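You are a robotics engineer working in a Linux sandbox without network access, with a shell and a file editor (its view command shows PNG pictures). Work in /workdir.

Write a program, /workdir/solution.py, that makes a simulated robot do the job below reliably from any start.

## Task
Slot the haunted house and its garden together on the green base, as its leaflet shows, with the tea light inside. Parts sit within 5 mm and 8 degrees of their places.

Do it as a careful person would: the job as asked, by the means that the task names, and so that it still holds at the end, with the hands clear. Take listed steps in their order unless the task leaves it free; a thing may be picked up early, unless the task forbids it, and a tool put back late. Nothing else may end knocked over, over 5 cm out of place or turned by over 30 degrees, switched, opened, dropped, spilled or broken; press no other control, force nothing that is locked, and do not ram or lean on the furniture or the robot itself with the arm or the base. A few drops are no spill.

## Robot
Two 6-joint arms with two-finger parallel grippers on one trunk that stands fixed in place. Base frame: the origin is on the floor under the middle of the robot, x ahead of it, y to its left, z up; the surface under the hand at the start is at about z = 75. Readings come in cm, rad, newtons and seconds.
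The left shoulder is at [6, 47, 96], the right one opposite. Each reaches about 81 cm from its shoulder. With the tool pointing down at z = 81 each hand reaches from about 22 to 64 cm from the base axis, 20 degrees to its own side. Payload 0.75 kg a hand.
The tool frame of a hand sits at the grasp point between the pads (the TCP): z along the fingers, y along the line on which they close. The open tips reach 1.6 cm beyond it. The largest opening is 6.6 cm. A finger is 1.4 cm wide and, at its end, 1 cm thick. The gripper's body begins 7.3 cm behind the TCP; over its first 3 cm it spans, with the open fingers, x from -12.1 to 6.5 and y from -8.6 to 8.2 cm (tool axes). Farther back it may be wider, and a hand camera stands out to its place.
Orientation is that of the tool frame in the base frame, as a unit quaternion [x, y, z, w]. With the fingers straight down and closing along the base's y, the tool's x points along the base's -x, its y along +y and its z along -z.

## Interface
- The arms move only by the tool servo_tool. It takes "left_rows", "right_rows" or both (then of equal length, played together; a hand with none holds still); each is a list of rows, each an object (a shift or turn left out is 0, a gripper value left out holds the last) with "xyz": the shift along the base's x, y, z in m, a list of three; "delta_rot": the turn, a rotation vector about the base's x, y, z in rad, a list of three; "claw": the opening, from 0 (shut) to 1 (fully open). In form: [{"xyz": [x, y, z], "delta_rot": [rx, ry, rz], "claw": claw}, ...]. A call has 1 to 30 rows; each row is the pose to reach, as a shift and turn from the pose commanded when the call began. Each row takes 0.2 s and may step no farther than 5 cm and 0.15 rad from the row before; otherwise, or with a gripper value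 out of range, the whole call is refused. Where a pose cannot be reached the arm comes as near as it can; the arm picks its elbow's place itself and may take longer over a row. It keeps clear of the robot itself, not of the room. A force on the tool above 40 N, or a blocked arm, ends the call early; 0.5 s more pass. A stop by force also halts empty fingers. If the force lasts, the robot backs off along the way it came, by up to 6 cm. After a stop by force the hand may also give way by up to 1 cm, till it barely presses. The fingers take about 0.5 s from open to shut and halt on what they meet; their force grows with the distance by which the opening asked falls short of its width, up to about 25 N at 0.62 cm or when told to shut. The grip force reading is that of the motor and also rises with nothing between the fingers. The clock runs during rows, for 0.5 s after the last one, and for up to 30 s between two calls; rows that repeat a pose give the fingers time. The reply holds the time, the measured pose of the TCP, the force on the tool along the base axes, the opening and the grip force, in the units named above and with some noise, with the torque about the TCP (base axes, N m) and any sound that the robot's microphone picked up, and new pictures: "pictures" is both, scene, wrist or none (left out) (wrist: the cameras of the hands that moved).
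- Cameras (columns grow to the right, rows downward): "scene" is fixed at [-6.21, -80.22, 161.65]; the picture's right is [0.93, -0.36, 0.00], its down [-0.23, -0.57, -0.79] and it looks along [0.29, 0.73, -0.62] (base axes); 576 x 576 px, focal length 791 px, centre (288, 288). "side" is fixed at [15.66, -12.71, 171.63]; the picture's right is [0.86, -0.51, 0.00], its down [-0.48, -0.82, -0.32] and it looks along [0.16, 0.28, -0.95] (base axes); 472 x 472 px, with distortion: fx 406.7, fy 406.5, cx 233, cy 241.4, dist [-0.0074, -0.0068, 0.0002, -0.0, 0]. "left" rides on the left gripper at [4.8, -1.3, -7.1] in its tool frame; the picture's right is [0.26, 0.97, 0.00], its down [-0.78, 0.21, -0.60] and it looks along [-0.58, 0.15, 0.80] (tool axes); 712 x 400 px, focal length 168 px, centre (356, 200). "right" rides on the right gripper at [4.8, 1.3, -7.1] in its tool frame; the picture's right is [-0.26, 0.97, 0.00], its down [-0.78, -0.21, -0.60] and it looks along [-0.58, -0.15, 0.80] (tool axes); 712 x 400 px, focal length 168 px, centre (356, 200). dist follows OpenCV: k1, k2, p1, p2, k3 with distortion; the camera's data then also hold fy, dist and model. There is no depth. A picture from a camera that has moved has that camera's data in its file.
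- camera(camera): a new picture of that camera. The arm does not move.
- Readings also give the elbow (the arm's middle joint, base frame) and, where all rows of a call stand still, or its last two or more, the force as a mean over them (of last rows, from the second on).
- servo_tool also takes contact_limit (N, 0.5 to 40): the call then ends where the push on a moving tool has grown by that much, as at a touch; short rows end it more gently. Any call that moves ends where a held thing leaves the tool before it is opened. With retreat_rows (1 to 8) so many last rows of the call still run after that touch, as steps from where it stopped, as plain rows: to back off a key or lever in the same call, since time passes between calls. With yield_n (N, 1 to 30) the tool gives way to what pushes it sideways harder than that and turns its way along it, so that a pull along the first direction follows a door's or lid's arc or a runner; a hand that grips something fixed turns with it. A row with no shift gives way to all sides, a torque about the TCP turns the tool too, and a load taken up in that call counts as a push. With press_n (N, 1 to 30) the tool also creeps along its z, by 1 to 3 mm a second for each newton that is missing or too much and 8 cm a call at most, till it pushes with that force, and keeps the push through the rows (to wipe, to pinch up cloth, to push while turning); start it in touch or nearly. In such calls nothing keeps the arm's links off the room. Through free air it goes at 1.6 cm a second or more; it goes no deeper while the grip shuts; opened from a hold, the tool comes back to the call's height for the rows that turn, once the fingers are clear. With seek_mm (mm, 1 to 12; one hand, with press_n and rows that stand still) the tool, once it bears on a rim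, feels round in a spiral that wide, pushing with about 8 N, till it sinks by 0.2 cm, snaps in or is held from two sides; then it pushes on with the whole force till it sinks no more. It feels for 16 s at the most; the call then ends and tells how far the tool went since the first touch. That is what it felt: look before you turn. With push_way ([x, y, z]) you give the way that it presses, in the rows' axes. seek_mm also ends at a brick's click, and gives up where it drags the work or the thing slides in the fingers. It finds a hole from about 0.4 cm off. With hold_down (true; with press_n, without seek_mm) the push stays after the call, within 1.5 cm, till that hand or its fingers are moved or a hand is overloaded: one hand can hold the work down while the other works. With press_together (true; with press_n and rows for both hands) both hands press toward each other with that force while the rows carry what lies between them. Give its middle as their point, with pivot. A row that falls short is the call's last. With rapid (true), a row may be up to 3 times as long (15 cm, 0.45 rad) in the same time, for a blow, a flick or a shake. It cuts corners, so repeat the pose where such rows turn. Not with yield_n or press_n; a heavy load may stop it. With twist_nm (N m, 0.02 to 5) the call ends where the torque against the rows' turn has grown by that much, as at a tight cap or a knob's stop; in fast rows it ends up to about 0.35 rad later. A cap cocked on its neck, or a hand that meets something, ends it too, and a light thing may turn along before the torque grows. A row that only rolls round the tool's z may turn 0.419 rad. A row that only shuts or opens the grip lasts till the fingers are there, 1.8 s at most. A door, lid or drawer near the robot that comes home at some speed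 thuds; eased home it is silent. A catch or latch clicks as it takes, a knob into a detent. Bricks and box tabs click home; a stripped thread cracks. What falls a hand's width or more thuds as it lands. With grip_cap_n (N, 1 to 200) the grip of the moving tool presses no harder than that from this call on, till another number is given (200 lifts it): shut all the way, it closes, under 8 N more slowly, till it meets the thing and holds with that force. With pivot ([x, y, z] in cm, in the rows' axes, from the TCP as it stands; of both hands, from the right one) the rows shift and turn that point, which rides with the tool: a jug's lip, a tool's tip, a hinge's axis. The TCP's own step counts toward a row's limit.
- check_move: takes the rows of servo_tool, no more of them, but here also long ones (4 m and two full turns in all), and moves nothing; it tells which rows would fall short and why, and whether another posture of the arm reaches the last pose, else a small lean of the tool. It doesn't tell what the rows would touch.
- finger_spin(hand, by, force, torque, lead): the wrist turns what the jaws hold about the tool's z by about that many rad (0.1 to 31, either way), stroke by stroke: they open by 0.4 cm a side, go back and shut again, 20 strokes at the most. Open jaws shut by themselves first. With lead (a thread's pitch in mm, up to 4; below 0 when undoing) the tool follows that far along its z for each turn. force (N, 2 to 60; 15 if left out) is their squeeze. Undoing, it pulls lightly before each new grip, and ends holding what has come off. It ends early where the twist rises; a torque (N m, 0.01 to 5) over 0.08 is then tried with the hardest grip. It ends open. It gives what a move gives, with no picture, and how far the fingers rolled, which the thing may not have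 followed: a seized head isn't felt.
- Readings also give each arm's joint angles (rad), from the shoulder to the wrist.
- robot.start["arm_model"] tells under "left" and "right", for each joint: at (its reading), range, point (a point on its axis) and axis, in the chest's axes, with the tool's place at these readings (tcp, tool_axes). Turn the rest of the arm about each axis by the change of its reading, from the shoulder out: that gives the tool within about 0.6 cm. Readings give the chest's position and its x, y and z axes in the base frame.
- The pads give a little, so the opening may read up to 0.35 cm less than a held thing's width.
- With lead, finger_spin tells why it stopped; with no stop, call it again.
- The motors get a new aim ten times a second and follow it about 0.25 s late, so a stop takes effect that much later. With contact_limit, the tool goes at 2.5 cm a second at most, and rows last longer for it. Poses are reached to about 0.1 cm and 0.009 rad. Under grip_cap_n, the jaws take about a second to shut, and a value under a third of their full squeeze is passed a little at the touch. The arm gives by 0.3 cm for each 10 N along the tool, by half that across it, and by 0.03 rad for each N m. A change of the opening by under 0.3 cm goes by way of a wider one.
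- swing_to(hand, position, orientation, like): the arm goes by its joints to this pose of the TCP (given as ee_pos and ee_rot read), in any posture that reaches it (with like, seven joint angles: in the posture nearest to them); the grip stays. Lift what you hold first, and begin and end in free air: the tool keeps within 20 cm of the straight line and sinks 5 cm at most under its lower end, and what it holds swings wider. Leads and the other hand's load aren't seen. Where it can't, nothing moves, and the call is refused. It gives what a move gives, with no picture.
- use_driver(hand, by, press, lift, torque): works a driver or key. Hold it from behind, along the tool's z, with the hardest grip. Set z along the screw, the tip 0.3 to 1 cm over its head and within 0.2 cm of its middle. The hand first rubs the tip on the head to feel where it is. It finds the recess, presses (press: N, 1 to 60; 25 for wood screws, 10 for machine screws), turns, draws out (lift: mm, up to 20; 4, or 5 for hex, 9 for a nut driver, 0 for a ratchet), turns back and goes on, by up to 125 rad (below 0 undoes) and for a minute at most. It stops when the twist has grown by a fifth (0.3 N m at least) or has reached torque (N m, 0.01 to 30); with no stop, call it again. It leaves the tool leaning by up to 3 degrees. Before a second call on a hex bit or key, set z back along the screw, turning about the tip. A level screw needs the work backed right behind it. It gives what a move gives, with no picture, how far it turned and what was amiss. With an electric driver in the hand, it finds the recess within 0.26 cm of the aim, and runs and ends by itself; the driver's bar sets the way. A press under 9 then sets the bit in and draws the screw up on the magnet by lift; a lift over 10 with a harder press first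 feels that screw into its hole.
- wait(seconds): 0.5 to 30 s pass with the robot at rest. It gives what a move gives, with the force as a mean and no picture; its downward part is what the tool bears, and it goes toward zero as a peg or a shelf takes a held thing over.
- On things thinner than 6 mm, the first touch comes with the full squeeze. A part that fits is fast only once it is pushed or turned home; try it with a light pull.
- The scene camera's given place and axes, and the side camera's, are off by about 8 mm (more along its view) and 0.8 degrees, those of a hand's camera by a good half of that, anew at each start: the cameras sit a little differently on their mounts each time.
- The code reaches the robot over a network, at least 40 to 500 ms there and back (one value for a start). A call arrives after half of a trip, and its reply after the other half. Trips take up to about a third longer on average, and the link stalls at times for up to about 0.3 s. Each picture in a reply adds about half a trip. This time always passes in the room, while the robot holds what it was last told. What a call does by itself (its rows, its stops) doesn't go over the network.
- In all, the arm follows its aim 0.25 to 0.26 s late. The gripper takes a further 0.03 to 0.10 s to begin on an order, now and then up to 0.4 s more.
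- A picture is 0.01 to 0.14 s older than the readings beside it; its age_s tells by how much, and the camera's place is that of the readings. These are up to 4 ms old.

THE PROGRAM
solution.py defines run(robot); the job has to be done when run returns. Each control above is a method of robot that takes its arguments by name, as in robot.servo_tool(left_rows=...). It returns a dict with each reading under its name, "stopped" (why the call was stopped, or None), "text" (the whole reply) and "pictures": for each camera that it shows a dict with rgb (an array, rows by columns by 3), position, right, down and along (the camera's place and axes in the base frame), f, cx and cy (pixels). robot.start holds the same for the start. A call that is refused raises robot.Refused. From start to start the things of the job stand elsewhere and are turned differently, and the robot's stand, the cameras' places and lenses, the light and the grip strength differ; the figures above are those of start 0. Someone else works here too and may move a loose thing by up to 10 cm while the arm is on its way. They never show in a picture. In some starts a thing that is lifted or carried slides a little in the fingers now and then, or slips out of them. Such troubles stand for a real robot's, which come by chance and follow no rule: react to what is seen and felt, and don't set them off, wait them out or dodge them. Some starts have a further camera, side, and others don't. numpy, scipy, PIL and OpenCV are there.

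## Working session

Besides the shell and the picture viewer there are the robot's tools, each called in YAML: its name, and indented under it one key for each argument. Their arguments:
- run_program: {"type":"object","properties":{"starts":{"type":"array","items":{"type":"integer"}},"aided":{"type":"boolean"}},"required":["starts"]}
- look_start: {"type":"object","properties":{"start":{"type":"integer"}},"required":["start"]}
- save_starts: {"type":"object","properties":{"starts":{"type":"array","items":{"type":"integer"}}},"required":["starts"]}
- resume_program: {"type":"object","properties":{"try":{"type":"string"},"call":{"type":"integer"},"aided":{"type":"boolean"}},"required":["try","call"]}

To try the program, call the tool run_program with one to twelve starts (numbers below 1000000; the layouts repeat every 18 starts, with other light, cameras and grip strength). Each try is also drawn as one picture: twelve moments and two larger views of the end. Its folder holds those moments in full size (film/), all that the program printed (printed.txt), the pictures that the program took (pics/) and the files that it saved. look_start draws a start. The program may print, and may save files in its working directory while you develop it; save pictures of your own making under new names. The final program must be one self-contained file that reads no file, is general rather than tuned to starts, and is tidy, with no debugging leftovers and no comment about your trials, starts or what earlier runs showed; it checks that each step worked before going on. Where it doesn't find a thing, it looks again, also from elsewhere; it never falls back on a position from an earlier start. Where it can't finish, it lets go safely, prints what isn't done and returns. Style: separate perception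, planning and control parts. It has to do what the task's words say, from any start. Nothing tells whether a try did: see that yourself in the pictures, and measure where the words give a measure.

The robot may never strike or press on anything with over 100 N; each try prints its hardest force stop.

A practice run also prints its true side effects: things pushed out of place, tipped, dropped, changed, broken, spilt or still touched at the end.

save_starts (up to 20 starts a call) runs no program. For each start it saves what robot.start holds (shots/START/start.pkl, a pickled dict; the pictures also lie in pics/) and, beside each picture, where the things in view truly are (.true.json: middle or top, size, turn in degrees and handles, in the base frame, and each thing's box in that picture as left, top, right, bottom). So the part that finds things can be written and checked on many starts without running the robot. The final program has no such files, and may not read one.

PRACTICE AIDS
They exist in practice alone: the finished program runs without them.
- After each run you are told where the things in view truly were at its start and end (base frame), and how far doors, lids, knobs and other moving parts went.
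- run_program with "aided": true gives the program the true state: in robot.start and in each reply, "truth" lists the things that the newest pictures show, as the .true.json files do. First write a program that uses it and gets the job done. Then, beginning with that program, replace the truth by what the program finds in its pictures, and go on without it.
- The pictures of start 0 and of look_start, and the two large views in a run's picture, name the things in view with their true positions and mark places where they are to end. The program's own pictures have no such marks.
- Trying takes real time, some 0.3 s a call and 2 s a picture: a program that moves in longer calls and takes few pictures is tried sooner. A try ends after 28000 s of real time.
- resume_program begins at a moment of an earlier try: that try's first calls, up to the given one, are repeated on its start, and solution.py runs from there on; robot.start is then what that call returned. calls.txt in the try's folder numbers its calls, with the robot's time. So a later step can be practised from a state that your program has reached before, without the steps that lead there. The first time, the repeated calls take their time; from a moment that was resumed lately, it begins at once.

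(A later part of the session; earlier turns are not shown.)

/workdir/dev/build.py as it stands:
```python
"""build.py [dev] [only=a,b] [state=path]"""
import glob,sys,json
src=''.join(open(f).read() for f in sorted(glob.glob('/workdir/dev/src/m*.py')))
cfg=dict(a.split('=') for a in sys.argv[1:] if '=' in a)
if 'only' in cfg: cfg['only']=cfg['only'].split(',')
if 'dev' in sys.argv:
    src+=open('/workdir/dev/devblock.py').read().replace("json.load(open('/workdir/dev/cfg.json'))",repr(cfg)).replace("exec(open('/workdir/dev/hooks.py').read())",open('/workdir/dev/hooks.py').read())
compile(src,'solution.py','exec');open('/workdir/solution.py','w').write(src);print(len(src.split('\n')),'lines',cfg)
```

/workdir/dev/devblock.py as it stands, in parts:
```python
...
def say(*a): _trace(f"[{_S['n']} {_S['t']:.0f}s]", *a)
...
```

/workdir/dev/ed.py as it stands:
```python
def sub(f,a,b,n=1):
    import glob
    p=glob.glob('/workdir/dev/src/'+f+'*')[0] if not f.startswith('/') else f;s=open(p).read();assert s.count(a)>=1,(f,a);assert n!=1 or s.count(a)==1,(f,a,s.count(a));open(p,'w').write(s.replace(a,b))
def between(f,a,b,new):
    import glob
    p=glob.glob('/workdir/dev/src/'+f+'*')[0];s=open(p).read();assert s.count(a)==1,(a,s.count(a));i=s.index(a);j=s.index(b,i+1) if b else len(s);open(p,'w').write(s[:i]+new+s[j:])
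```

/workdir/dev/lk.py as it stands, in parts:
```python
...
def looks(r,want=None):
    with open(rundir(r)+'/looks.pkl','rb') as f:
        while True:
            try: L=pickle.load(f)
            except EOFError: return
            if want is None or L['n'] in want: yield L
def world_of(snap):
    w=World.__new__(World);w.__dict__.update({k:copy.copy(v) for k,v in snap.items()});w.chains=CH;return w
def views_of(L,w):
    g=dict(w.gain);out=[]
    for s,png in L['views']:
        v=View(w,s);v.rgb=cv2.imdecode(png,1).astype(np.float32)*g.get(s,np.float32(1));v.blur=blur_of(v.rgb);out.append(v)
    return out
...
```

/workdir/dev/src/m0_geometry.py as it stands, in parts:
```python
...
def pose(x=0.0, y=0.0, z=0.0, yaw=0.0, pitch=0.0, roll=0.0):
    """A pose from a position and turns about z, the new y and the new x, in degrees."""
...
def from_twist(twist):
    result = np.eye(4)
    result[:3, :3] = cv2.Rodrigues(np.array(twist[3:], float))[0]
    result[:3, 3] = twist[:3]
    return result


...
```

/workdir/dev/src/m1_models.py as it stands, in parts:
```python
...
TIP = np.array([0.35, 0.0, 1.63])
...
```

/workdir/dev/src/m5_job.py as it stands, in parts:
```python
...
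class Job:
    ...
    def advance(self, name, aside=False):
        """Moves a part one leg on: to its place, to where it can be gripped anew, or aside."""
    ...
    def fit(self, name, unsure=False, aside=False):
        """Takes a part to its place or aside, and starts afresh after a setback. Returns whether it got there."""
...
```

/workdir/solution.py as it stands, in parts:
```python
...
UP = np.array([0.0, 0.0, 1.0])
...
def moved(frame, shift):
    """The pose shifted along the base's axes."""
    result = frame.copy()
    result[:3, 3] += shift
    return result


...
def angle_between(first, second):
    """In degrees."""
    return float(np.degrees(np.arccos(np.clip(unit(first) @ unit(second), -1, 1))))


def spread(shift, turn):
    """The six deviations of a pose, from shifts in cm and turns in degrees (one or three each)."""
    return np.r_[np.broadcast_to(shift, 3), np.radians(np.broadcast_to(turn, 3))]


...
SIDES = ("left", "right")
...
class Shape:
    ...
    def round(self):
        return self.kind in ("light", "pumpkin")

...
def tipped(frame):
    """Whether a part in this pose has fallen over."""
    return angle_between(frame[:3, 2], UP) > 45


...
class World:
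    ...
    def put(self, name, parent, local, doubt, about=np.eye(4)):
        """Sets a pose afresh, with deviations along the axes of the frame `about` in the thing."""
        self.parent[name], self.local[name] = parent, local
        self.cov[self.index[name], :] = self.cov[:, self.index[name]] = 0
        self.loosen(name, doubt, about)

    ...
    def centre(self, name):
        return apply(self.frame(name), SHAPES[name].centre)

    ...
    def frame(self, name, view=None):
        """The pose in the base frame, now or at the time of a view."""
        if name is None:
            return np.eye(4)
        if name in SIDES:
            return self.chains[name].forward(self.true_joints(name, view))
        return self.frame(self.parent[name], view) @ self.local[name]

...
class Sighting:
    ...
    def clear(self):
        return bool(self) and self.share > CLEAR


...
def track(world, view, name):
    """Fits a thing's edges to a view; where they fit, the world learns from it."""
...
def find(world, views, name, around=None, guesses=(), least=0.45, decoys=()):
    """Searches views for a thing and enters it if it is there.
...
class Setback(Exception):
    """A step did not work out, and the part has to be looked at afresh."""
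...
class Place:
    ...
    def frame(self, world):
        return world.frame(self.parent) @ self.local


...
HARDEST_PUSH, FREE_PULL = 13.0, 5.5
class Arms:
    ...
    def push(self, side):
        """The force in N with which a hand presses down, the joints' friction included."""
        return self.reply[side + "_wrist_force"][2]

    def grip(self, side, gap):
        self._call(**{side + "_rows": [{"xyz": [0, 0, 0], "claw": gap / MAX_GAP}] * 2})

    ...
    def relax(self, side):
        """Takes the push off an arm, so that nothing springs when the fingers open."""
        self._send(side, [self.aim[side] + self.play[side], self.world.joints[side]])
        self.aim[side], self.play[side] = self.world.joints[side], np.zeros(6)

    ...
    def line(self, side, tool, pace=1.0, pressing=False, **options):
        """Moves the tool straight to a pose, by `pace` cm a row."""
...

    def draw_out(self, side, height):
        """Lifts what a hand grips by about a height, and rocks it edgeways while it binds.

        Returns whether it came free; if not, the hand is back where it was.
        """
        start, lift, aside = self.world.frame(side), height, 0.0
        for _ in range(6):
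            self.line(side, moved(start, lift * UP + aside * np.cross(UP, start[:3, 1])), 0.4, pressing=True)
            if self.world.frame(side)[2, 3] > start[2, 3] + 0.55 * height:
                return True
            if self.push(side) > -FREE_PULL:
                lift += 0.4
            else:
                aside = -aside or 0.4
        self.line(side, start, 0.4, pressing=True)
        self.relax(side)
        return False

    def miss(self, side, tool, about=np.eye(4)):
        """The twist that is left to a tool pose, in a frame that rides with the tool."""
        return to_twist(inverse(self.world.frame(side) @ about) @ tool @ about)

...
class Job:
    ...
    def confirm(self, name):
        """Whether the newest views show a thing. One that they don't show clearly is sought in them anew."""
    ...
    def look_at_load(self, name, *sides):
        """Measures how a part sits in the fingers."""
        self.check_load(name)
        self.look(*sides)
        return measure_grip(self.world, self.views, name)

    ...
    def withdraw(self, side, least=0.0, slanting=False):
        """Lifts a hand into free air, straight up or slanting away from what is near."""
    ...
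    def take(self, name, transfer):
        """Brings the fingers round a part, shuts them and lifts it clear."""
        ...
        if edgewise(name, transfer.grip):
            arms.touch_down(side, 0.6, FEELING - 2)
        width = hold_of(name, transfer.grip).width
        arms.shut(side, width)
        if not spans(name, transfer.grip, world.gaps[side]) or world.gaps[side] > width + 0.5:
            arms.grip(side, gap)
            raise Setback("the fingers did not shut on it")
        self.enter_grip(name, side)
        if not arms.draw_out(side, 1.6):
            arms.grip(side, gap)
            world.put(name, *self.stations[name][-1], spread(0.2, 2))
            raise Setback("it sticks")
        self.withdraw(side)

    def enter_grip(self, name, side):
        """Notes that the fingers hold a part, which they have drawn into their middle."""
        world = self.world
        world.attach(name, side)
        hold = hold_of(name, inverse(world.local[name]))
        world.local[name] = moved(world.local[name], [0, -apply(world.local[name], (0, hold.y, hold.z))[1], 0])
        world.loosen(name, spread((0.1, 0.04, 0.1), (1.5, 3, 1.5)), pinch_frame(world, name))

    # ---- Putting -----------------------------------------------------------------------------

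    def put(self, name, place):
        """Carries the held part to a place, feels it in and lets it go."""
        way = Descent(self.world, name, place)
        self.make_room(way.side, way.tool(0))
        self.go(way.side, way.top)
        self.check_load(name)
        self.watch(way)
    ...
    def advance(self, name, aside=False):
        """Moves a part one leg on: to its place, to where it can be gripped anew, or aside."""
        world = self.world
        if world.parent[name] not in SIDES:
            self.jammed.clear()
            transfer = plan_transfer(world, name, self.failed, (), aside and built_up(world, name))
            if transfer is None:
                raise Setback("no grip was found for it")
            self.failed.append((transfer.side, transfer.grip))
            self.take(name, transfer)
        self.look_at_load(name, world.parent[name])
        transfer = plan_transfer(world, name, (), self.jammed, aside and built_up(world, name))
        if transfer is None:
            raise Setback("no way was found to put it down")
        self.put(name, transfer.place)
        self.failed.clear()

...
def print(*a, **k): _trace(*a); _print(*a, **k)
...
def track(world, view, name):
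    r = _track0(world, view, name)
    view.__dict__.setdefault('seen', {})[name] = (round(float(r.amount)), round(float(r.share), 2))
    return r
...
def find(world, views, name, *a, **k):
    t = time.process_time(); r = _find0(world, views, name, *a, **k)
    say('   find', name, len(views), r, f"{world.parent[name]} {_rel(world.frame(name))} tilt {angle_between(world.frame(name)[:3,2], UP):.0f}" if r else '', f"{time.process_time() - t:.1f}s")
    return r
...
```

View /workdir/dev/a.png

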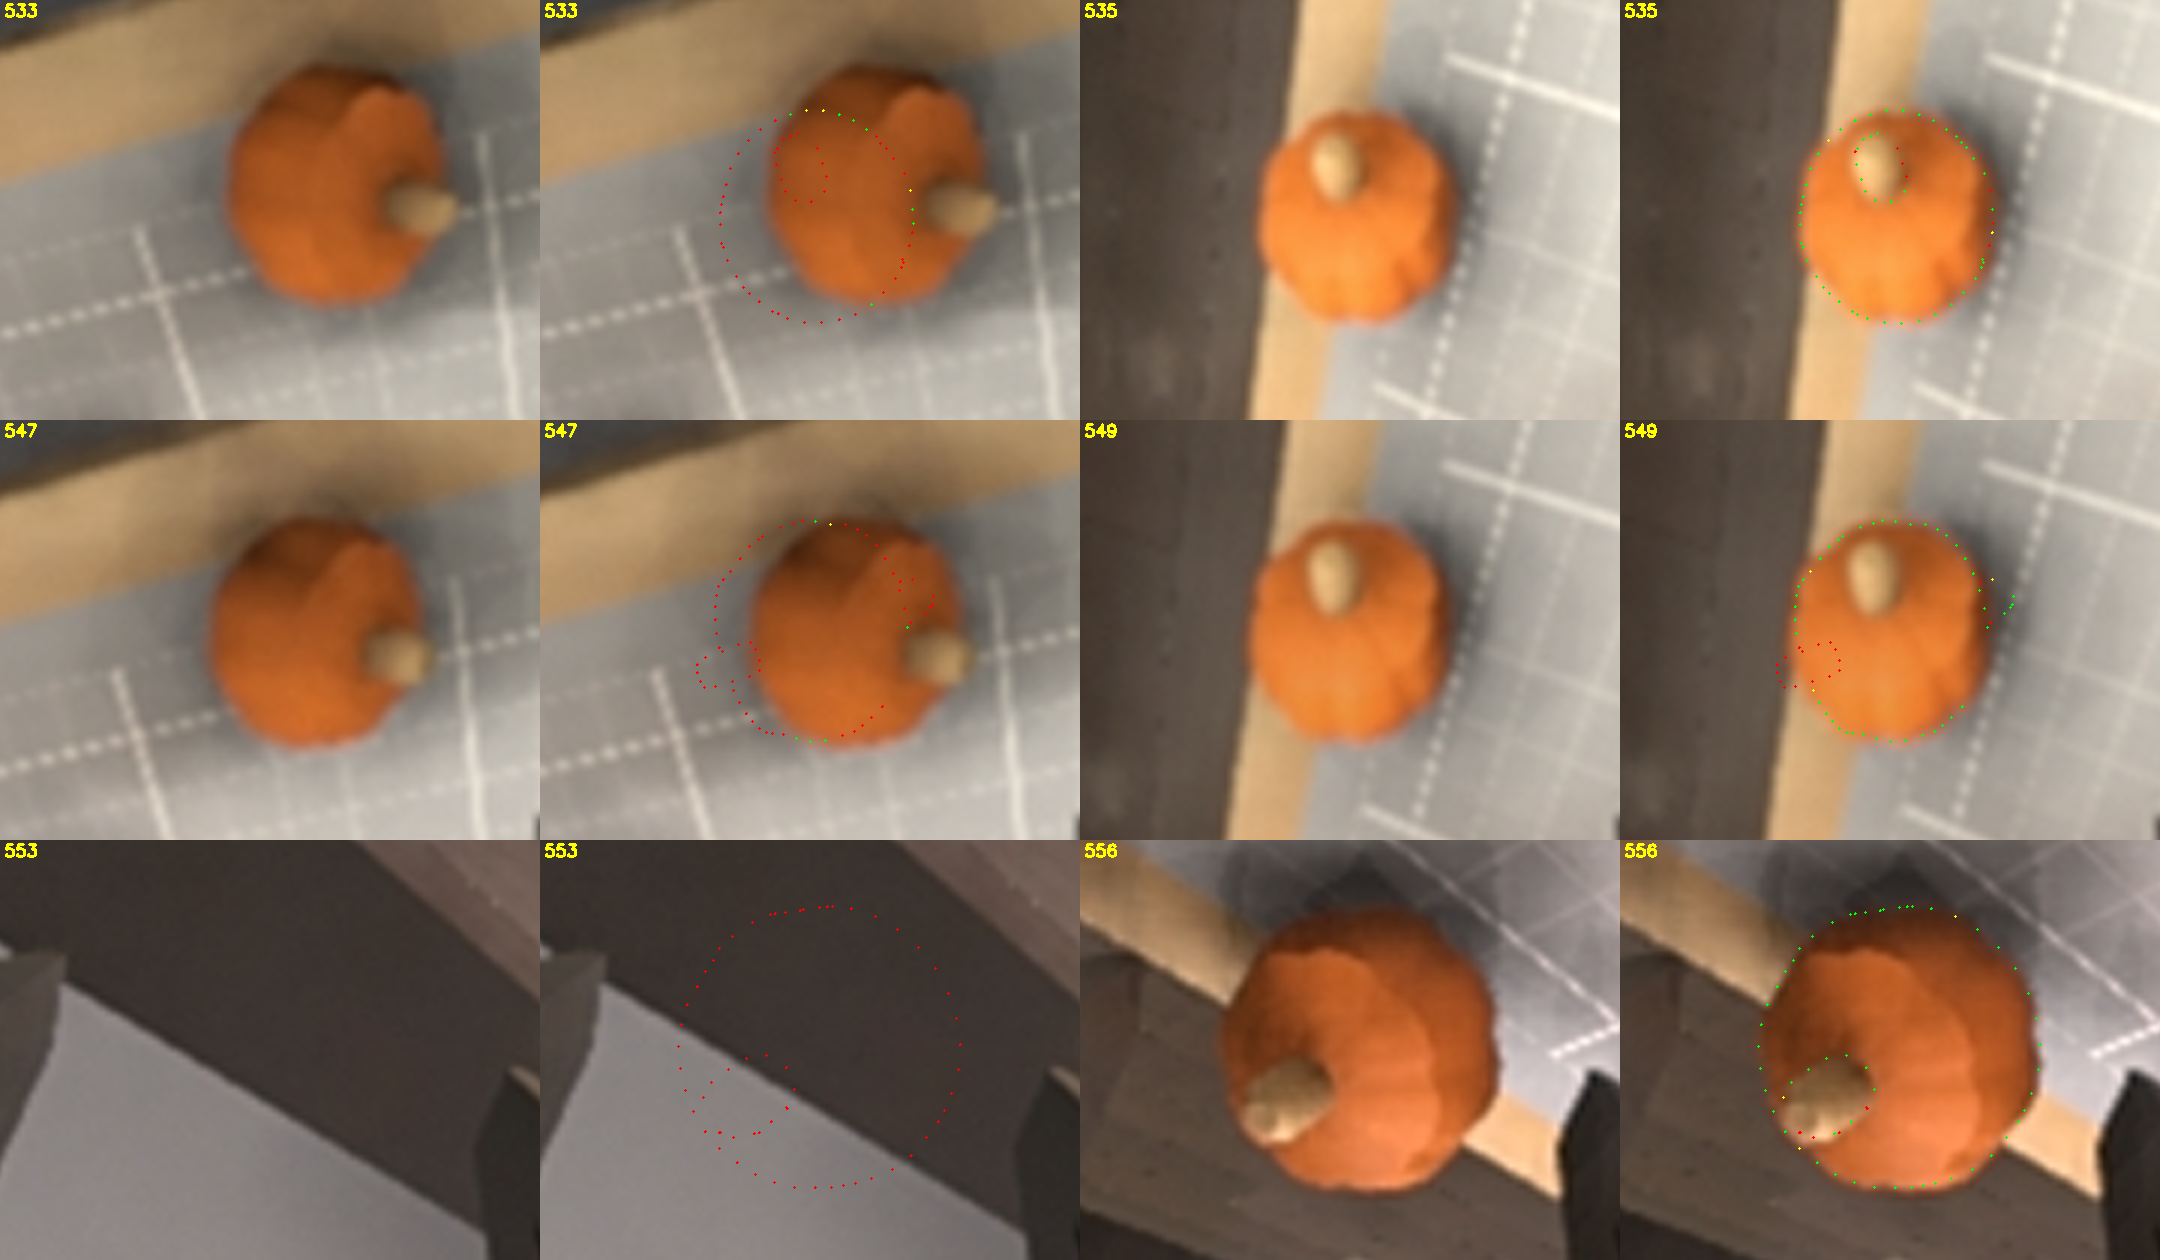

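```bash
cd /workdir && grep -hE "take (first|second) pumpkin" runs/0{15,16,25,26,39,43}_*/trace.txt | grep -oE "tilt [0-9]+" | awk '{print int(($2+5)/10)*10}' | sort -n | uniq -c; grep -n "rests" dev/src/*.py; cat dev/ed.py; cat dev/hooks.py
```

```text
    107 0
     93 50
      1 70
      6 100
      3 110
      4 120
dev/src/m1_models.py:42:    `foot` is the half width and the lowest z of what goes into a slot. `rests` are the ways in which
dev/src/m1_models.py:51:    rests: tuple = (0,)
dev/src/m1_models.py:201:                 "light", (Hold(0, 1.3, 3.8), Hold(0, 1.6, 3.8, 1.0), Hold(0, 2.65, 0.8, 2.5)), rests=(0, 90, 132))
dev/src/m1_models.py:212:                 "pumpkin", (Hold(0, 1.1, 2.76),), foot=(0.29, -PEG), rests=(0, 48, 110))
dev/src/m2_perception.py:615:    rough = sum(evidence.weigh(thinned(skin, 50), resting(shape, shape.rests[0], yaw), spots[::2], 0)[0]
dev/src/m2_perception.py:625:    for tip in shape.rests:
dev/src/m2_perception.py:672:    return [moved(resting(shape, tip, yaw), spot) for tip in shape.rests for yaw in range(0, 360 if tip else 1, 24)]
dev/src/m3_planning.py:433:    tips = {"pumpkin": shape.rests[1:], "plate": (90,)}.get(shape.kind, shape.rests[:1 + tipped(world.frame(name))])
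dev/src/m3_planning.py:434:    rests = [resting(shape, tip, yaw) for tip in tips for yaw in (range(0, 360, 90) if tip else (0,))]
dev/src/m3_planning.py:436:    return [Place(board, pose(*spot, finger_room) @ rest) for board, spot, _ in kept for rest in rests]
def sub(f,a,b,n=1):
    import glob
    p=glob.glob('/workdir/dev/src/'+f+'*')[0] if not f.startswith('/') else f;s=open(p).read();assert s.count(a)>=1,(f,a);assert n!=1 or s.count(a)==1,(f,a,s.count(a));open(p,'w').write(s.replace(a,b))
def between(f,a,b,new):
    import glob
    p=glob.glob('/workdir/dev/src/'+f+'*')[0];s=open(p).read();assert s.count(a)==1,(a,s.count(a));i=s.index(a);j=s.index(b,i+1) if b else len(s);open(p,'w').write(s[:i]+new+s[j:])
_wrap(Job, 'take', lambda s, n, t: f"{n} {t.side} lean {angle_between((t.source @ t.grip)[:3,2], -UP):.0f} pinch {apply(t.grip, TIP)} at {t.source[:3,3]} tilt {angle_between(t.source[:3,2], UP):.0f} -> {t.place.parent} {t.place.final}")
_wrap(Job, 'put', lambda s, n, p: f"{n} {s.world.parent[n]} {p.parent} {p.final} {p.local[:3,3]}")
_wrap(Job, 'sits', None, lambda s, r, w: f"{r} h {w.height():.2f} {np.array(deviation(w.name, s.world.frame(w.name), w.place.frame(s.world)))} {(inverse(w.place.frame(s.world)) @ s.world.frame(w.name))[:3,3]}")
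_wrap(Job, 'enter', None, lambda s, r, w, e: f"{w.name} e {e} aside {w.aside} h {w.height():.2f} off {s.arms.miss(w.side, w.tool(w.height()), w.foot())[:2]} F {s.arms.push(w.side):.1f}")
_lower0 = Job.lower
def _lower(s, w, floor, force):
    _S['steps'] = []; _S['way'] = w
    try: _lower0(s, w, floor, force)
    finally: say(f"  lower {w.name} floor {floor} force {force}: " + ' '.join(_S.pop('steps')))
Job.lower = _lower
_wrap(Job, 'true_up', lambda s, w: _rel(s.world.within(w.name, 'base')), lambda s, r, w: _rel(s.world.within(w.name, 'base')))
_wrap(Job, 'search', lambda s, *a: a)
_wrap(Job, 'survey', lambda s: '', lambda s, r: '\n'.join(f"{n} {_rel(s.world.frame(n))}" for n in s.world.things() if n not in RACKED) + f"\n{ {k: np.degrees(v) for k, v in s.world.offset.items()} }")
_wrap(Job, 'park', lambda s, a, *b: a)
_wrap(Job, 'calibrate', None, lambda s, r, a: f"{a} {to_twist(inverse(CAMERA_MOUNT[a]) @ s.world.local[eye(a)])}")
_wrap(Arms, 'grip', None, lambda s, r, side, gap: f"{gap:.2f} gap {s.world.gaps[side]} force {s.reply[side + '_gripper_force']}")
_settle0 = Arms.settle
def _settle(s, side, tool, about, *a, **k):
    n = _S['n']; r = _settle0(s, side, tool, about, *a, **k); m = s.miss(side, tool, about)
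    say(f"    settle {_S['n'] - n} calls -> {r:.1f} {m[:3]} {np.degrees(m[3:])}"); return r
Arms.settle = _settle
_line0 = Arms.line
def _line(s, side, tool, *b, **k):
    a = s.world.frame(side); r = _line0(s, side, tool, *b, **k)
    if 'steps' in _S: _S['steps'].append(f"{_S['way'].height():.2f}({s.push(side):.0f}){'' if r else '!'}")
    elif k or not r: say(f"    line {r} asked {tool[:3,3] - a[:3,3]} got {s.world.frame(side)[:3,3] - a[:3,3]} force {s.reply[side + '_wrist_force']} gap {s.world.gaps[side]}")
    return r
Arms.line = _line
_wrap(Job, 'review', lambda s, n: '', lambda s, r, n: r)
_dip0 = Arms.dip
def _dip(s, side, depth, **k):
    a = s.world.frame(side); r = _dip0(s, side, depth, **k)
    say(f"    dip {r} asked {depth:.2f} got {s.world.frame(side)[:3,3] - a[:3,3]} force {s.reply[side + '_wrist_force']}")
    return r
Arms.dip = _dip
```

```bash
cd /workdir && awk '/===== gravestone/{f=1} /===== ghost/{f=0} f' runs/043_start106/trace.txt | grep -vE "settle|grip ->" | cut -c1-200
```

```text
[518 1024s] ===== gravestone 
[518 1024s] take gravestone right lean 0 pinch [0. 0. 2.] at [45.85 -9.93 76.44] tilt 0 -> base False
[521 1035s]    look r: base (36, 0.89) F (29, 0.89)  in base [  1.71 -18.82   0.  ] [-0.13 -0.04 -0.53] 
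[523 1040s]     line True asked [ 0.1  -0.04 -2.64] got [-0.02 -0.12 -2.74] force [-1.7, -0.4, 1.1] gap 1.94
[530 1049s]     line True asked [0.  0.  1.6] got [ 0.04 -0.01  1.55] force [0.5, 1.2, -1.7] gap 0.19
[532 1051s]    look r: base (28, 0.83) F (44, 0.83)  in base [  1.64 -18.83   3.29] [ 0.18  0.66 -1.16] tip [-0.04  0.03  2.05] lean 1 True 
[532 1051s] put gravestone right base False [-7.4 -7.8  0. ]
[536 1071s]    look l: base (324, 0.82) F (25, 0.84) | r: base (223, 0.76) F (42, 0.87)  in base [-7.53 -7.62  6.89] [-1.26 -0.59  0.54] tip [-0.03  0.03  1.91] lean 0 True 
[539 1078s]    look r: base (263, 0.85) F (44, 0.88)  in base [-7.26 -7.81  1.23] [1.6  0.31 0.33] tip [-0.02  0.03  2.02] lean 1 True 
[545 1086s]     dip True asked 0.71 got [-0.28 -0.12 -0.46] force [0.1, 1.2, 1.7]
[545 1086s]   enter -> gravestone e 1.0 aside [0. 0.] h 1.14 off [0.12 0.01] F 1.7
[550 1092s]   lower gravestone floor None force 8.0: 0.83(3) 0.26(2) -0.17(5) -0.17(10) -0.17(12)
[551 1093s]    look l: base (309, 0.85) F (18, 0.84) | r: base (271, 0.86) F (35, 0.89)  in base [-7.4  -7.87 -0.06] [0.85 0.85 0.1 ] tip [-0.01  0.06  1.91] lean 1 True 
[551 1093s]   sits -> True h -0.06 [0.11 1.21] [-0.   -0.07 -0.06]
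[555 1102s]    look l: base (320, 0.85) F (29, 0.88) | r: base (211, 0.8) F (26, 0.87)  in base [-7.46 -7.93  0.03] [0.45 0.43 0.43] 
[555 1102s] take gravestone left lean 9 pinch [0. 0. 2.] at [36.54  0.86 76.45] tilt 1 -> base True
[555 1102s] park right
[558 1115s]    look l: base (310, 0.82) F (33, 0.86)  in base [-7.43 -7.94  0.03] [0.29 0.22 0.27] 
[560 1121s]     line True asked [ 0.09 -0.13 -2.28] got [ 0.03  0.01 -2.16] force [-1.3, 2.2, 0.5] gap 1.84
[565 1127s]     line True asked [0.  0.  1.6] got [ 0.01 -0.01  1.41] force [-0.7, -0.3, -3.4] gap 0.19
[567 1130s]    look l: base (207, 0.81) F (45, 0.79)  in base [-7.44 -7.85  5.59] [ 0.91  0.14 -0.1 ] tip [0.01 0.07 2.22] lean 9 True 
[567 1130s] put gravestone left base True [-2.8 10.   0. ]
gravestone: it is not in the fingers
[569 1140s] search ('gravestone', array([40.76, 19.01, 76.5 ]))
[571 1148s]    look l: base (503, 0.85) 
[574 1158s]    look l: base (329, 0.81) [('l', 'leaflet', (62, 0.28))]
[574 1158s]    find gravestone 2 True None [38.92 18.79 76.59] [ 125.52    1.55 -125.7 ] tilt 90 4.9s
[574 1158s] take gravestone left lean 45 pinch [-0.35  0.    1.65] at [38.92 18.79 76.59] tilt 90 -> base True
[576 1171s]    look l: base (636, 0.79) F (100, 0.87)  in base [-4.72  9.88  0.09] [ 126.6     0.89 -126.76] 
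[578 1175s]     line True asked [ 0.03 -0.06 -0.47] got [ 0.01 -0.04 -0.44] force [0.1, -0.9, 1.3] gap 4.59
[579 1176s]    look l: base (592, 0.84) F (80, 0.85)  in base [-4.67  9.89  0.12] [ 127.18    1.26 -126.35] 
[580 1178s]     line True asked [ 0.   0.  -0.2] got [-0.06  0.11 -0.28] force [-0.1, 1.1, 3.7] gap 4.6
[581 1179s]     line True asked [ 0.06 -0.11 -0.12] got [ 0.06 -0.11 -0.  ] force [-4.1, 3.7, 8.2] gap 4.62
[584 1183s]     line True asked [0.  0.  1.6] got [ 0.   -0.09  1.76] force [1.2, -3.1, -3.7] gap 2.67
[586 1185s]    look l: base (657, 0.79) F (86, 0.82)  in base [-4.55 10.36  2.99] [ 126.8     0.78 -126.4 ] tip [0.09 0.02 1.65] lean 45 True 
[586 1185s] put gravestone left base True [-2.8 10.   0. ]
[590 1200s]    look r: base (350, 0.81) F (18, 0.9) | l: base (125, 0.8) F (81, 0.84)  in base [-2.76  9.89  6.12] [0.85 1.28 0.89] tip [0.12 0.01 1.55] lean 44 True 
[593 1206s]    look l: base (181, 0.83) F (76, 0.82)  in base [-2.74  9.97  1.27] [-0.38 -0.5  -0.02] tip [0.11 0.01 1.59] lean 44 True [('l', 'rear wall', (41, 0.31))]
[595 1210s]     dip True asked 0.57 got [-0.09  0.14 -0.6 ] force [0.0, -0.2, 2.0]
[595 1210s]   enter -> gravestone e 1.0 aside [0. 0.] h 0.87 off [ 0.01 -0.08] F 2.0
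[599 1214s]   lower gravestone floor None force 8.0: 0.55(3) 0.07(2) -0.11(8) -0.20(13)
[600 1215s]    look r: base (322, 0.84) F (10, 0.79) | l: base (204, 0.82) F (80, 0.81)  in base [-2.71  9.95 -0.05] [-0.22  3.17  0.07] tip [0.14 0.01 1.53] lean 49 True 
[600 1215s]   sits -> True h -0.05 [0.18 3.17] [ 0.09 -0.05 -0.05]
[604 1224s]    look r: base (345, 0.82) F (16, 0.8) | l: base (207, 0.78) F (33, 0.9)  in base [-2.78  9.98 -0.02] [0.32 0.16 0.34] 
```

```bash
cd /workdir && cat > dev/p60.py <<'E'
import sys;sys.path.insert(0,'dev')
from ed import *
sub('m1','rests=(0, 48, 110))','rests=(0, 48, 110, 138))')
sub('m3','''    tips = {"pumpkin": shape.rests[1:], "plate": (90,)}.get(shape.kind, shape.rests[:1 + tipped(world.frame(name))])
''','''    tips = {"pumpkin": shape.rests[1:3], "plate": (90,)}.get(shape.kind, shape.rests[:1 + tipped(world.frame(name))])
''')
between('m4','    def draw_out(','    def miss(','''    def draw_out(self, side, height, may_rock):
        """Lifts what a hand grips by about a height and, if it may, rocks it edgeways while it binds.

        Returns whether it rose; if not, the hand is back where it was.
        """
        start, lift, aside = self.world.frame(side), height, 0.0
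        for _ in range(6):
            self.line(side, moved(start, lift * UP + aside * np.cross(UP, start[:3, 1])), 0.4, pressing=True)
            if self.world.frame(side)[2, 3] > start[2, 3] + 0.55 * height:
                return True
            if self.push(side) > -FREE_PULL:
                lift += 0.4
            elif may_rock:
                aside = -aside or 0.4
            else:
                break
        self.line(side, start, 0.4, pressing=True)
        return False

''')
sub('m5','''        if not arms.draw_out(side, 1.6):
            arms.grip(side, gap)
            world.put(name, *self.stations[name][-1], spread(0.2, 2))
            raise Setback("it sticks")
        self.withdraw(side)
''','''        if not self.lift(name, side):
            arms.relax(side)
            arms.grip(side, gap)
            world.put(name, *self.stations[name][-1], spread(0.2, 2))
            raise Setback("it sticks")
''')
sub('m5','''    # ---- Putting ---''','''    def lift(self, name, side):
        """Lifts a gripped part clear and looks at it. Returns whether it came free; if not, it is set back.

        The base is loose, and comes along with a part that binds in it.
        """
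        start, in_base = self.world.frame(side), self.stations[name][-1][0] == "base"
        if not self.arms.draw_out(side, 1.6, may_rock=not in_base):
            return False
        self.withdraw(side)
        self.look_at_load(name, side)
        if in_base and not self.confirm("base"):
            self.arms.line(side, start, 0.5, contact_limit=15)
            return False
        return True

    # ---- Putting ---''')
sub('m5','''        if world.parent[name] not in SIDES:
            self.jammed.clear()
''','''        if world.parent[name] in SIDES:
            self.look_at_load(name, world.parent[name])
        else:
            self.jammed.clear()
''')
sub('m5','''            self.take(name, transfer)
        self.look_at_load(name, world.parent[name])
''','''            self.take(name, transfer)
''')
E
python3 dev/p60.py && python3 dev/build.py && awk 'length>120' solution.py | wc -l
cat > dev/v2.py <<'E'
import sys;sys.path.insert(0,'dev')
from lk import *
import time
name='first pumpkin'
Ls={L['n']:L for L in looks('043.103',[529,533,535,542,547,549,553,556,726,728,756,758,523,525])}
for pair in ((523,525),(529,),(533,535),(542,),(547,549),(726,728),(756,758)):
    w=world_of(Ls[pair[-1]]['after']);vs=sum((views_of(Ls[n],world_of(Ls[n]['after'])) for n in pair),[])
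    t=time.time();r=find(w,vs,name,w.centre(name),[(w.parent[name],w.local[name])]);print(pair,r,w.centre(name).round(2),round(angle_between(w.frame(name)[:3,2],UP)),[round(track(w,v,name).share,2) for v in vs],round(time.time()-t,1))
E
python3 dev/v2.py
```

```text
2708 lines {}
0
(523, 525) True [27.06 -1.64 76.81] 1 [np.float64(0.86), np.float64(0.87)] 13.3
(529,) True [23.04 -7.32 76.68] 138 [np.float64(0.76)] 12.0
(533, 535) True [22.33 -7.8  76.64] 140 [np.float64(0.81), np.float64(0.74)] 10.5
(542,) True [22.46 -7.85 76.62] 138 [np.float64(0.78)] 7.5
(547, 549) True [22.33 -7.87 76.54] 140 [np.float64(0.84), np.float64(0.81)] 9.8
(726, 728) True [32.57 -4.95 78.06] 138 [np.float64(0.67), np.float64(0.83)] 14.9
(756, 758) True [ 34.29 -10.24  77.75] 48 [np.float64(0.75), np.float64(0.84)] 13.7
```

```bash
cd /workdir && cat > dev/x41.py <<'E'
name = "tall tree"
job.fit('forked tree'); job.advance(name)
cocks = [7, -8, 10]
s0 = arms.shut
def shut(side, width):
    if cocks:
        c = cocks.pop(0); say('XX cock', c)
        arms.line(side, world.frame(side) @ pose(*TIP) @ from_twist([0, 0, 0, np.radians(c), 0, 0]) @ pose(*-TIP), 0.5)
    s0(side, width)
arms.shut = shut
say('XX fit', job.fit(name))
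E
python3 dev/build.py dev exp=/workdir/dev/x41.py state=/workdir/runs/030_start75/state_38.pkl
```

```text
2843 lines {'exp': '/workdir/dev/x41.py', 'state': '/workdir/runs/030_start75/state_38.pkl'}
```

resume_program:
  try: "030_start75"
  call: 38

```text
start 75: the program ran to its end; ended at 361 s after 114 calls; force stops 0; side effects: none; picture: runs/046_start75/film.png
truly, at the start (base frame, cm): slotted lawn base middle [32.7, 16.2, 75.7], turned -88.0 degrees; rear house wall middle [47.5, 39.5, 81.2], turned -90.0 degrees; door house wall middle [43.3, 39.5, 81.2], turned -90.0 degrees; short house wall middle [39.1, 39.5, 78.8], turned -90.0 degrees; short house wall middle [34.9, 39.5, 78.8], turned -90.0 degrees; plywood bat middle [35.8, -12.8, 77.2], turned -90.0 degrees; forked tree middle [44.2, -4.8, 80.9], turned -90.0 degrees; tall tree middle [44.2, -13.4, 80.9], turned -90.0 degrees; plywood moon middle [48.4, -9.0, 81.5], turned -90.0 degrees; plywood ghost middle [40.0, -13.0, 78.8], turned -90.0 degrees; plywood gravestone middle [35.8, -4.8, 77.9], turned -90.0 degrees; picket fence middle [30.7, 39.5, 77.4], turned -90.0 degrees; picket fence middle [26.5, 39.5, 77.4], turned -90.0 degrees; garden gate middle [40.0, -4.8, 78.3], turned -90.0 degrees; wooden pumpkin middle [24.1, -15.5, 76.8], turned -108.0 degrees; wooden pumpkin middle [47.6, -19.3, 76.3], turned 131.0 degrees
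truly, at the end (base frame, cm): slotted lawn base middle [32.5, 16.3, 75.7], turned -88.0 degrees; rear house wall middle [47.5, 39.5, 81.2], turned -90.0 degrees; door house wall middle [43.3, 39.5, 81.2], turned -90.0 degrees; short house wall middle [39.1, 39.5, 78.8], turned -90.0 degrees; short house wall middle [34.9, 39.5, 78.8], turned -90.0 degrees; plywood bat middle [35.8, -12.8, 77.2], turned -90.0 degrees; forked tree middle [36.6, 26.4, 80.9], turned 92.0 degrees; tall tree middle [36.6, 26.4, 81.9], turned 2.0 degrees; plywood moon middle [48.4, -9.0, 81.5], turned -90.0 degrees; plywood ghost middle [40.0, -13.0, 78.8], turned -90.0 degrees; plywood gravestone middle [35.8, -4.8, 77.9], turned -90.0 degrees; picket fence middle [30.7, 39.5, 77.4], turned -90.0 degrees; picket fence middle [26.5, 39.5, 77.4], turned -90.0 degrees; garden gate middle [40.0, -4.8, 78.3], turned -90.0 degrees; wooden pumpkin middle [24.1, -15.5, 76.8], turned -108.0 degrees; wooden pumpkin middle [47.6, -19.3, 76.3], turned 131.0 degrees
```

```bash
cd /workdir && awk '/XX cock/{f=1} f' runs/046_start75/trace.txt | cut -c1-220 | head -90
```

```text
[112 300s] XX cock 7
[114 302s]   grip -> 0.38 gap 0.42 force 2.9
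[116 304s]   grip -> 0.00 gap 0.26 force 32.9
[118 306s]     line True asked [0.  0.  1.6] got [0.15 0.   1.03] force [1.5, 0.6, -5.4] gap 0.2
[120 309s]    look l: base (491, 0.81) F (113, 0.82)  in base [-7.49 -7.98  3.56] [0.25 7.86 0.53] tip [-0.03 -2.01  6.76] lean 8 True 
[120 309s] put tall tree left forked tree True [0. 0. 0.]
[124 324s]    look r: base (354, 0.86) F (120, 0.89) | l: base (304, 0.81) F (110, 0.84)  in base [ 4.44 10.02 12.94] [ 0.3  -2.41 90.63] tip [-0.03 -1.99  6.72] lean 9 True 
[127 331s]     settle 3 calls -> 0.9 [-0.06 -0.05  0.2 ] [-0.12 -0.27 -0.04]
[128 332s]    look l: base (339, 0.83) F (114, 0.84)  in base [ 4.46 10.09  5.27] [ 0.81  2.66 90.36] tip [-0.03 -2.    6.73] lean 9 True 
[133 338s]     settle 5 calls -> 1.4 [-0.11 -0.16  0.08] [ 0.21 -0.67  0.24]
[134 339s]     dip True asked 0.49 got [-0.02  0.06 -0.41] force [0.3, -0.8, 1.7]
[134 339s]     settle 0 calls -> 0.7 [-0.09 -0.02 -0.  ] [ 0.55 -0.75  0.39]
[134 339s]   enter -> tall tree e 5.3 aside [0. 0.] h 5.29 off [-0.12 -0.07] F 1.7
[137 342s]   lower tall tree floor 3.95 force 8.0: 4.83(1) 4.49(2) 4.03(2)
[138 343s]    look r: base (345, 0.87) F (61, 0.76) | l: base (382, 0.85) F (117, 0.82)  in base [ 4.21 10.27  3.82] [ 1.47  3.36 89.48] tip [-0.03 -2.02  6.74] lean 8 True [('l', 'forked tree', (60, 0.11))]
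[139 346s]     settle 1 calls -> 0.5 [ 0.03 -0.01 -0.11] [-0.31 -0.74  0.1 ]
[140 347s]     dip True asked 0.68 got [-0.1   0.1  -0.78] force [-0.5, 0.6, 1.7]
[140 347s]     settle 0 calls -> 0.2 [-0.02  0.01 -0.  ] [-0.47 -0.53  0.13]
[140 347s]   enter -> tall tree e 2.95 aside [0. 0.] h 2.79 off [-0.05 -0.03] F 1.7
[147 353s]   lower tall tree floor None force 8.0: 2.41(1) 2.04(2) 1.60(2) 0.99(1) 0.66(1) 0.31(5) 0.29(14)
[148 354s]    look r: base (344, 0.87) F (46, 0.76) | l: base (359, 0.87) F (109, 0.81)  in base [ 4.41 10.13  0.04] [ 1.7   2.86 90.34] tip [-0.03 -2.    6.68] lean 8 True 
[148 354s]   sits -> True h 0.18 [0.18 0.81] [-0.01 -0.06  0.18]
[150 357s]   grip -> 1.10 gap 1.11 force 0.1
[152 360s]    look r: base (337, 0.86) F (59, 0.77) | l: base (315, 0.83) F (73, 0.85)  in base [ 4.34 10.11 -0.03] [ 0.05 -0.45 90.15] [('l', 'forked tree', (49, 0.04))]
[152 360s] XX fit True
[152 360s] cpu 50.937381537
```

```bash
cd /workdir && sed -i 's/cocks = \[7, -8, 10\]/cocks = [-9, -7]/' dev/x41.py
```

```text
(no output)
```

resume_program:
  try: "030_start75"
  call: 38

```text
start 75: the program ran to its end; ended at 537 s after 170 calls; force stops 0; side effects: none; picture: runs/047_start75/film.png
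truly, at the start (base frame, cm): slotted lawn base middle [32.7, 16.2, 75.7], turned -88.0 degrees; rear house wall middle [47.5, 39.5, 81.2], turned -90.0 degrees; door house wall middle [43.3, 39.5, 81.2], turned -90.0 degrees; short house wall middle [39.1, 39.5, 78.8], turned -90.0 degrees; short house wall middle [34.9, 39.5, 78.8], turned -90.0 degrees; plywood bat middle [35.8, -12.8, 77.2], turned -90.0 degrees; forked tree middle [44.2, -4.8, 80.9], turned -90.0 degrees; tall tree middle [44.2, -13.4, 80.9], turned -90.0 degrees; plywood moon middle [48.4, -9.0, 81.5], turned -90.0 degrees; plywood ghost middle [40.0, -13.0, 78.8], turned -90.0 degrees; plywood gravestone middle [35.8, -4.8, 77.9], turned -90.0 degrees; picket fence middle [30.7, 39.5, 77.4], turned -90.0 degrees; picket fence middle [26.5, 39.5, 77.4], turned -90.0 degrees; garden gate middle [40.0, -4.8, 78.3], turned -90.0 degrees; wooden pumpkin middle [24.1, -15.5, 76.8], turned -108.0 degrees; wooden pumpkin middle [47.6, -19.3, 76.3], turned 131.0 degrees
truly, at the end (base frame, cm): slotted lawn base middle [33.5, 16.0, 75.7], turned -86.0 degrees; rear house wall middle [47.5, 39.5, 81.2], turned -90.0 degrees; door house wall middle [43.3, 39.5, 81.2], turned -90.0 degrees; short house wall middle [39.1, 39.5, 78.8], turned -90.0 degrees; short house wall middle [34.9, 39.5, 78.8], turned -90.0 degrees; plywood bat middle [35.8, -12.8, 77.2], turned -90.0 degrees; forked tree middle [37.1, 26.3, 80.9], turned 94.0 degrees; tall tree middle [37.1, 26.3, 81.9], turned 5.0 degrees; plywood moon middle [48.4, -9.0, 81.5], turned -90.0 degrees; plywood ghost middle [40.0, -13.0, 78.8], turned -90.0 degrees; plywood gravestone middle [35.8, -4.8, 77.9], turned -90.0 degrees; picket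 fence middle [30.7, 39.5, 77.4], turned -90.0 degrees; picket fence middle [26.5, 39.5, 77.4], turned -90.0 degrees; garden gate middle [40.0, -4.8, 78.3], turned -90.0 degrees; wooden pumpkin middle [24.1, -15.5, 76.8], turned -108.0 degrees; wooden pumpkin middle [47.6, -19.3, 76.3], turned 131.0 degrees
tall tree: it sticks
tall tree: it sticks
```

```bash
cd /workdir && awk '/XX cock/{f=1} f' runs/047_start75/trace.txt | grep -v settle | cut -c1-220 | head -70
```

```text
[106 294s] XX cock -9
[108 297s]   grip -> 0.38 gap 0.45 force 4.0
[110 303s]   grip -> 0.00 gap 0.44 force 3.8
[112 306s]     line True asked [0.  0.  1.6] got [-0.26  0.33  0.98] force [-0.8, 0.1, -5.5] gap 0.22
[114 308s]    look l: base (542, 0.36) F (95, 0.64)  in base [-7.34 -8.91  2.03] [-10.24  -4.23  -0.46] tip [ 0.01 -2.13  7.77] lean 20 True 
[114 308s]    find base 1 False  3.6s
[115 317s]     line True asked [ 0.35 -0.23 -4.02] got [ 0.37 -0.49 -2.95] force [-2.0, -0.4, 9.1] gap 0.23
[117 319s]   grip -> 1.90 gap 1.96 force 0.0
tall tree: it sticks
[118 321s] search ('tall tree', array([25.54,  8.59, 80.92]))
[120 324s]    look l: base (356, 0.79) 
[122 329s]    look l: base (478, 0.78) 
[122 329s]    find tall tree 2 False  5.5s
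[124 338s]    look l: base (530, 0.79) 
[126 343s]    look l: base (408, 0.78) 
[126 343s]    find tall tree 2 False  6.1s
[126 343s] park left
[129 358s]    look r: base (191, 0.74) 
[131 363s]    look r: base (205, 0.79) 
[131 363s]    find tall tree 2 False  5.6s
[133 374s]    look l: base (241, 0.84) 
[135 379s]    look l: base (409, 0.71) 
[135 379s]    find tall tree 2 False  4.6s
[137 389s]    look l: base (192, 0.89) 
[139 396s]    look l: base (344, 0.79) 
[139 396s]    find tall tree 2 True None [23.9   6.72 74.94] [  -5.96   -0.11 -131.64] tilt 5 6.2s
[141 408s]    look l: base (273, 0.73) [('l', 'tall tree', (47, 0.13))]
[143 412s]    look l: base (349, 0.76) [('l', 'tall tree', (79, 0.17))]
[143 412s]    find tall tree 2 True base [26.14  7.47 75.59] [-0.39  0.24  0.35] tilt 0 4.6s
[143 412s] take tall tree left lean 18 pinch [0.  2.2 6.8] at [26.14  7.47 75.59] tilt 0 -> forked tree True
[145 425s]    look l: base (470, 0.83) F (51, 0.82)  in base [-7.41 -7.71 -1.  ] [-0.13 -0.   -0.37] 
[148 431s]     line True asked [ 0.03 -0.01 -4.9 ] got [-0.05 -0.07 -5.03] force [0.6, -0.7, 2.0] gap 1.87
[149 432s] XX cock -7
[151 435s]   grip -> 0.38 gap 0.45 force 0.1
[153 437s]   grip -> 0.00 gap 0.24 force 33.0
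[155 440s]     line True asked [0.  0.  1.6] got [-0.38  0.62  0.82] force [-0.2, -0.1, -7.9] gap 0.2
[156 441s]     line True asked [ 0.38 -0.62 -0.82] got [ 0.22 -0.33 -0.74] force [-0.8, 3.5, 10.5] gap 0.2
[158 443s]   grip -> 1.90 gap 1.88 force 0.1
tall tree: it sticks
[159 445s] search ('tall tree', array([26.18,  7.52, 80.94]))
[161 448s]    look l: base (383, 0.8) 
[163 453s]    look l: base (236, 0.8) 
[163 453s]    find tall tree 2 True base [26.59  7.9  75.46] [0.42 0.52 4.53] tilt 1 7.0s
[163 453s] take tall tree left lean 27 pinch [ 0.  -2.2  6.8] at [26.59  7.9  75.46] tilt 1 -> forked tree True
[163 453s] park right
[166 472s]    look l: base (398, 0.81) F (50, 0.84)  in base [-7.43 -7.7  -1.05] [0.21 0.37 0.63] 
[168 477s]     line True asked [-0.04  0.03 -4.66] got [-0.19  0.03 -4.58] force [-0.3, -1.8, 1.8] gap 1.87
[171 480s]   grip -> 0.38 gap 0.34 force 0.1
[173 482s]   grip -> 0.00 gap 0.21 force 33.3
[175 485s]     line True asked [0.  0.  1.6] got [0.04 0.   1.73] force [-0.2, 1.1, -2.7] gap 0.21
[177 487s]    look l: base (385, 0.82) F (117, 0.86)  in base [-7.35 -7.88  2.63] [-0.78  0.32  1.03] tip [-0.01 -2.15  6.86] lean 28 True 
[177 487s] put tall tree left forked tree True [0. 0. 0.]
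[181 501s]    look r: base (179, 0.84) F (94, 0.9) | l: base (407, 0.76) F (110, 0.84)  in base [ 4.52 10.06 12.49] [ 1.66 -0.95 90.43] tip [ 0.   -2.14  6.89] lean 27 True 
[184 508s]    look l: base (469, 0.82) F (111, 0.84)  in base [4.58 9.99 5.56] [-1.39 -1.06 90.52] tip [-0.01 -2.16  6.87] lean 28 True 
[186 511s]     dip True asked 0.77 got [-0.18  0.06 -0.87] force [0.2, 0.0, 2.1]
[186 511s]   enter -> tall tree e 5.3 aside [0. 0.] h 5.17 off [ 0.04 -0.06] F 2.1
[189 514s]   lower tall tree floor 3.95 force 8.0: 4.72(1) 4.27(1) 3.84(1)
[190 515s]    look r: base (169, 0.85) F (65, 0.84) | l: base (477, 0.82) F (112, 0.83)  in base [4.14 9.99 3.8 ] [-0.22  0.3  90.47] tip [-0.01 -2.16  6.91] lean 27 True 
[195 522s]     dip True asked 0.65 got [-0.11  0.09 -0.64] force [0.4, -0.3, 1.5]
[195 522s]   enter -> tall tree e 2.95 aside [0. 0.] h 2.90 off [-0.03  0.07] F 1.5
[203 529s]   lower tall tree floor None force 8.0: 2.42(1) 1.97(3) 1.52(1) 1.09(2) 0.58(1) 0.16(1) -0.02(6) -0.02(13)
[204 530s]    look r: base (150, 0.85) F (65, 0.78) | l: base (468, 0.85) F (108, 0.82)  in base [ 4.36 10.   -0.04] [-0.27  0.39 90.66] tip [-0.02 -2.17  6.93] lean 27 True 
[204 530s]   sits -> True h -0.01 [0.06 0.62] [ 0.02 -0.02 -0.01]
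[206 534s]   grip -> 1.10 gap 1.11 force 0.0
[208 537s]    look r: base (172, 0.84) F (70, 0.78) | l: base (414, 0.81) F (75, 0.78)  in base [ 4.37 10.12 -0.03] [ 0.02 -0.31 90.62] 
[208 537s] XX fit True
[208 537s] cpu 122.54334898500001
```

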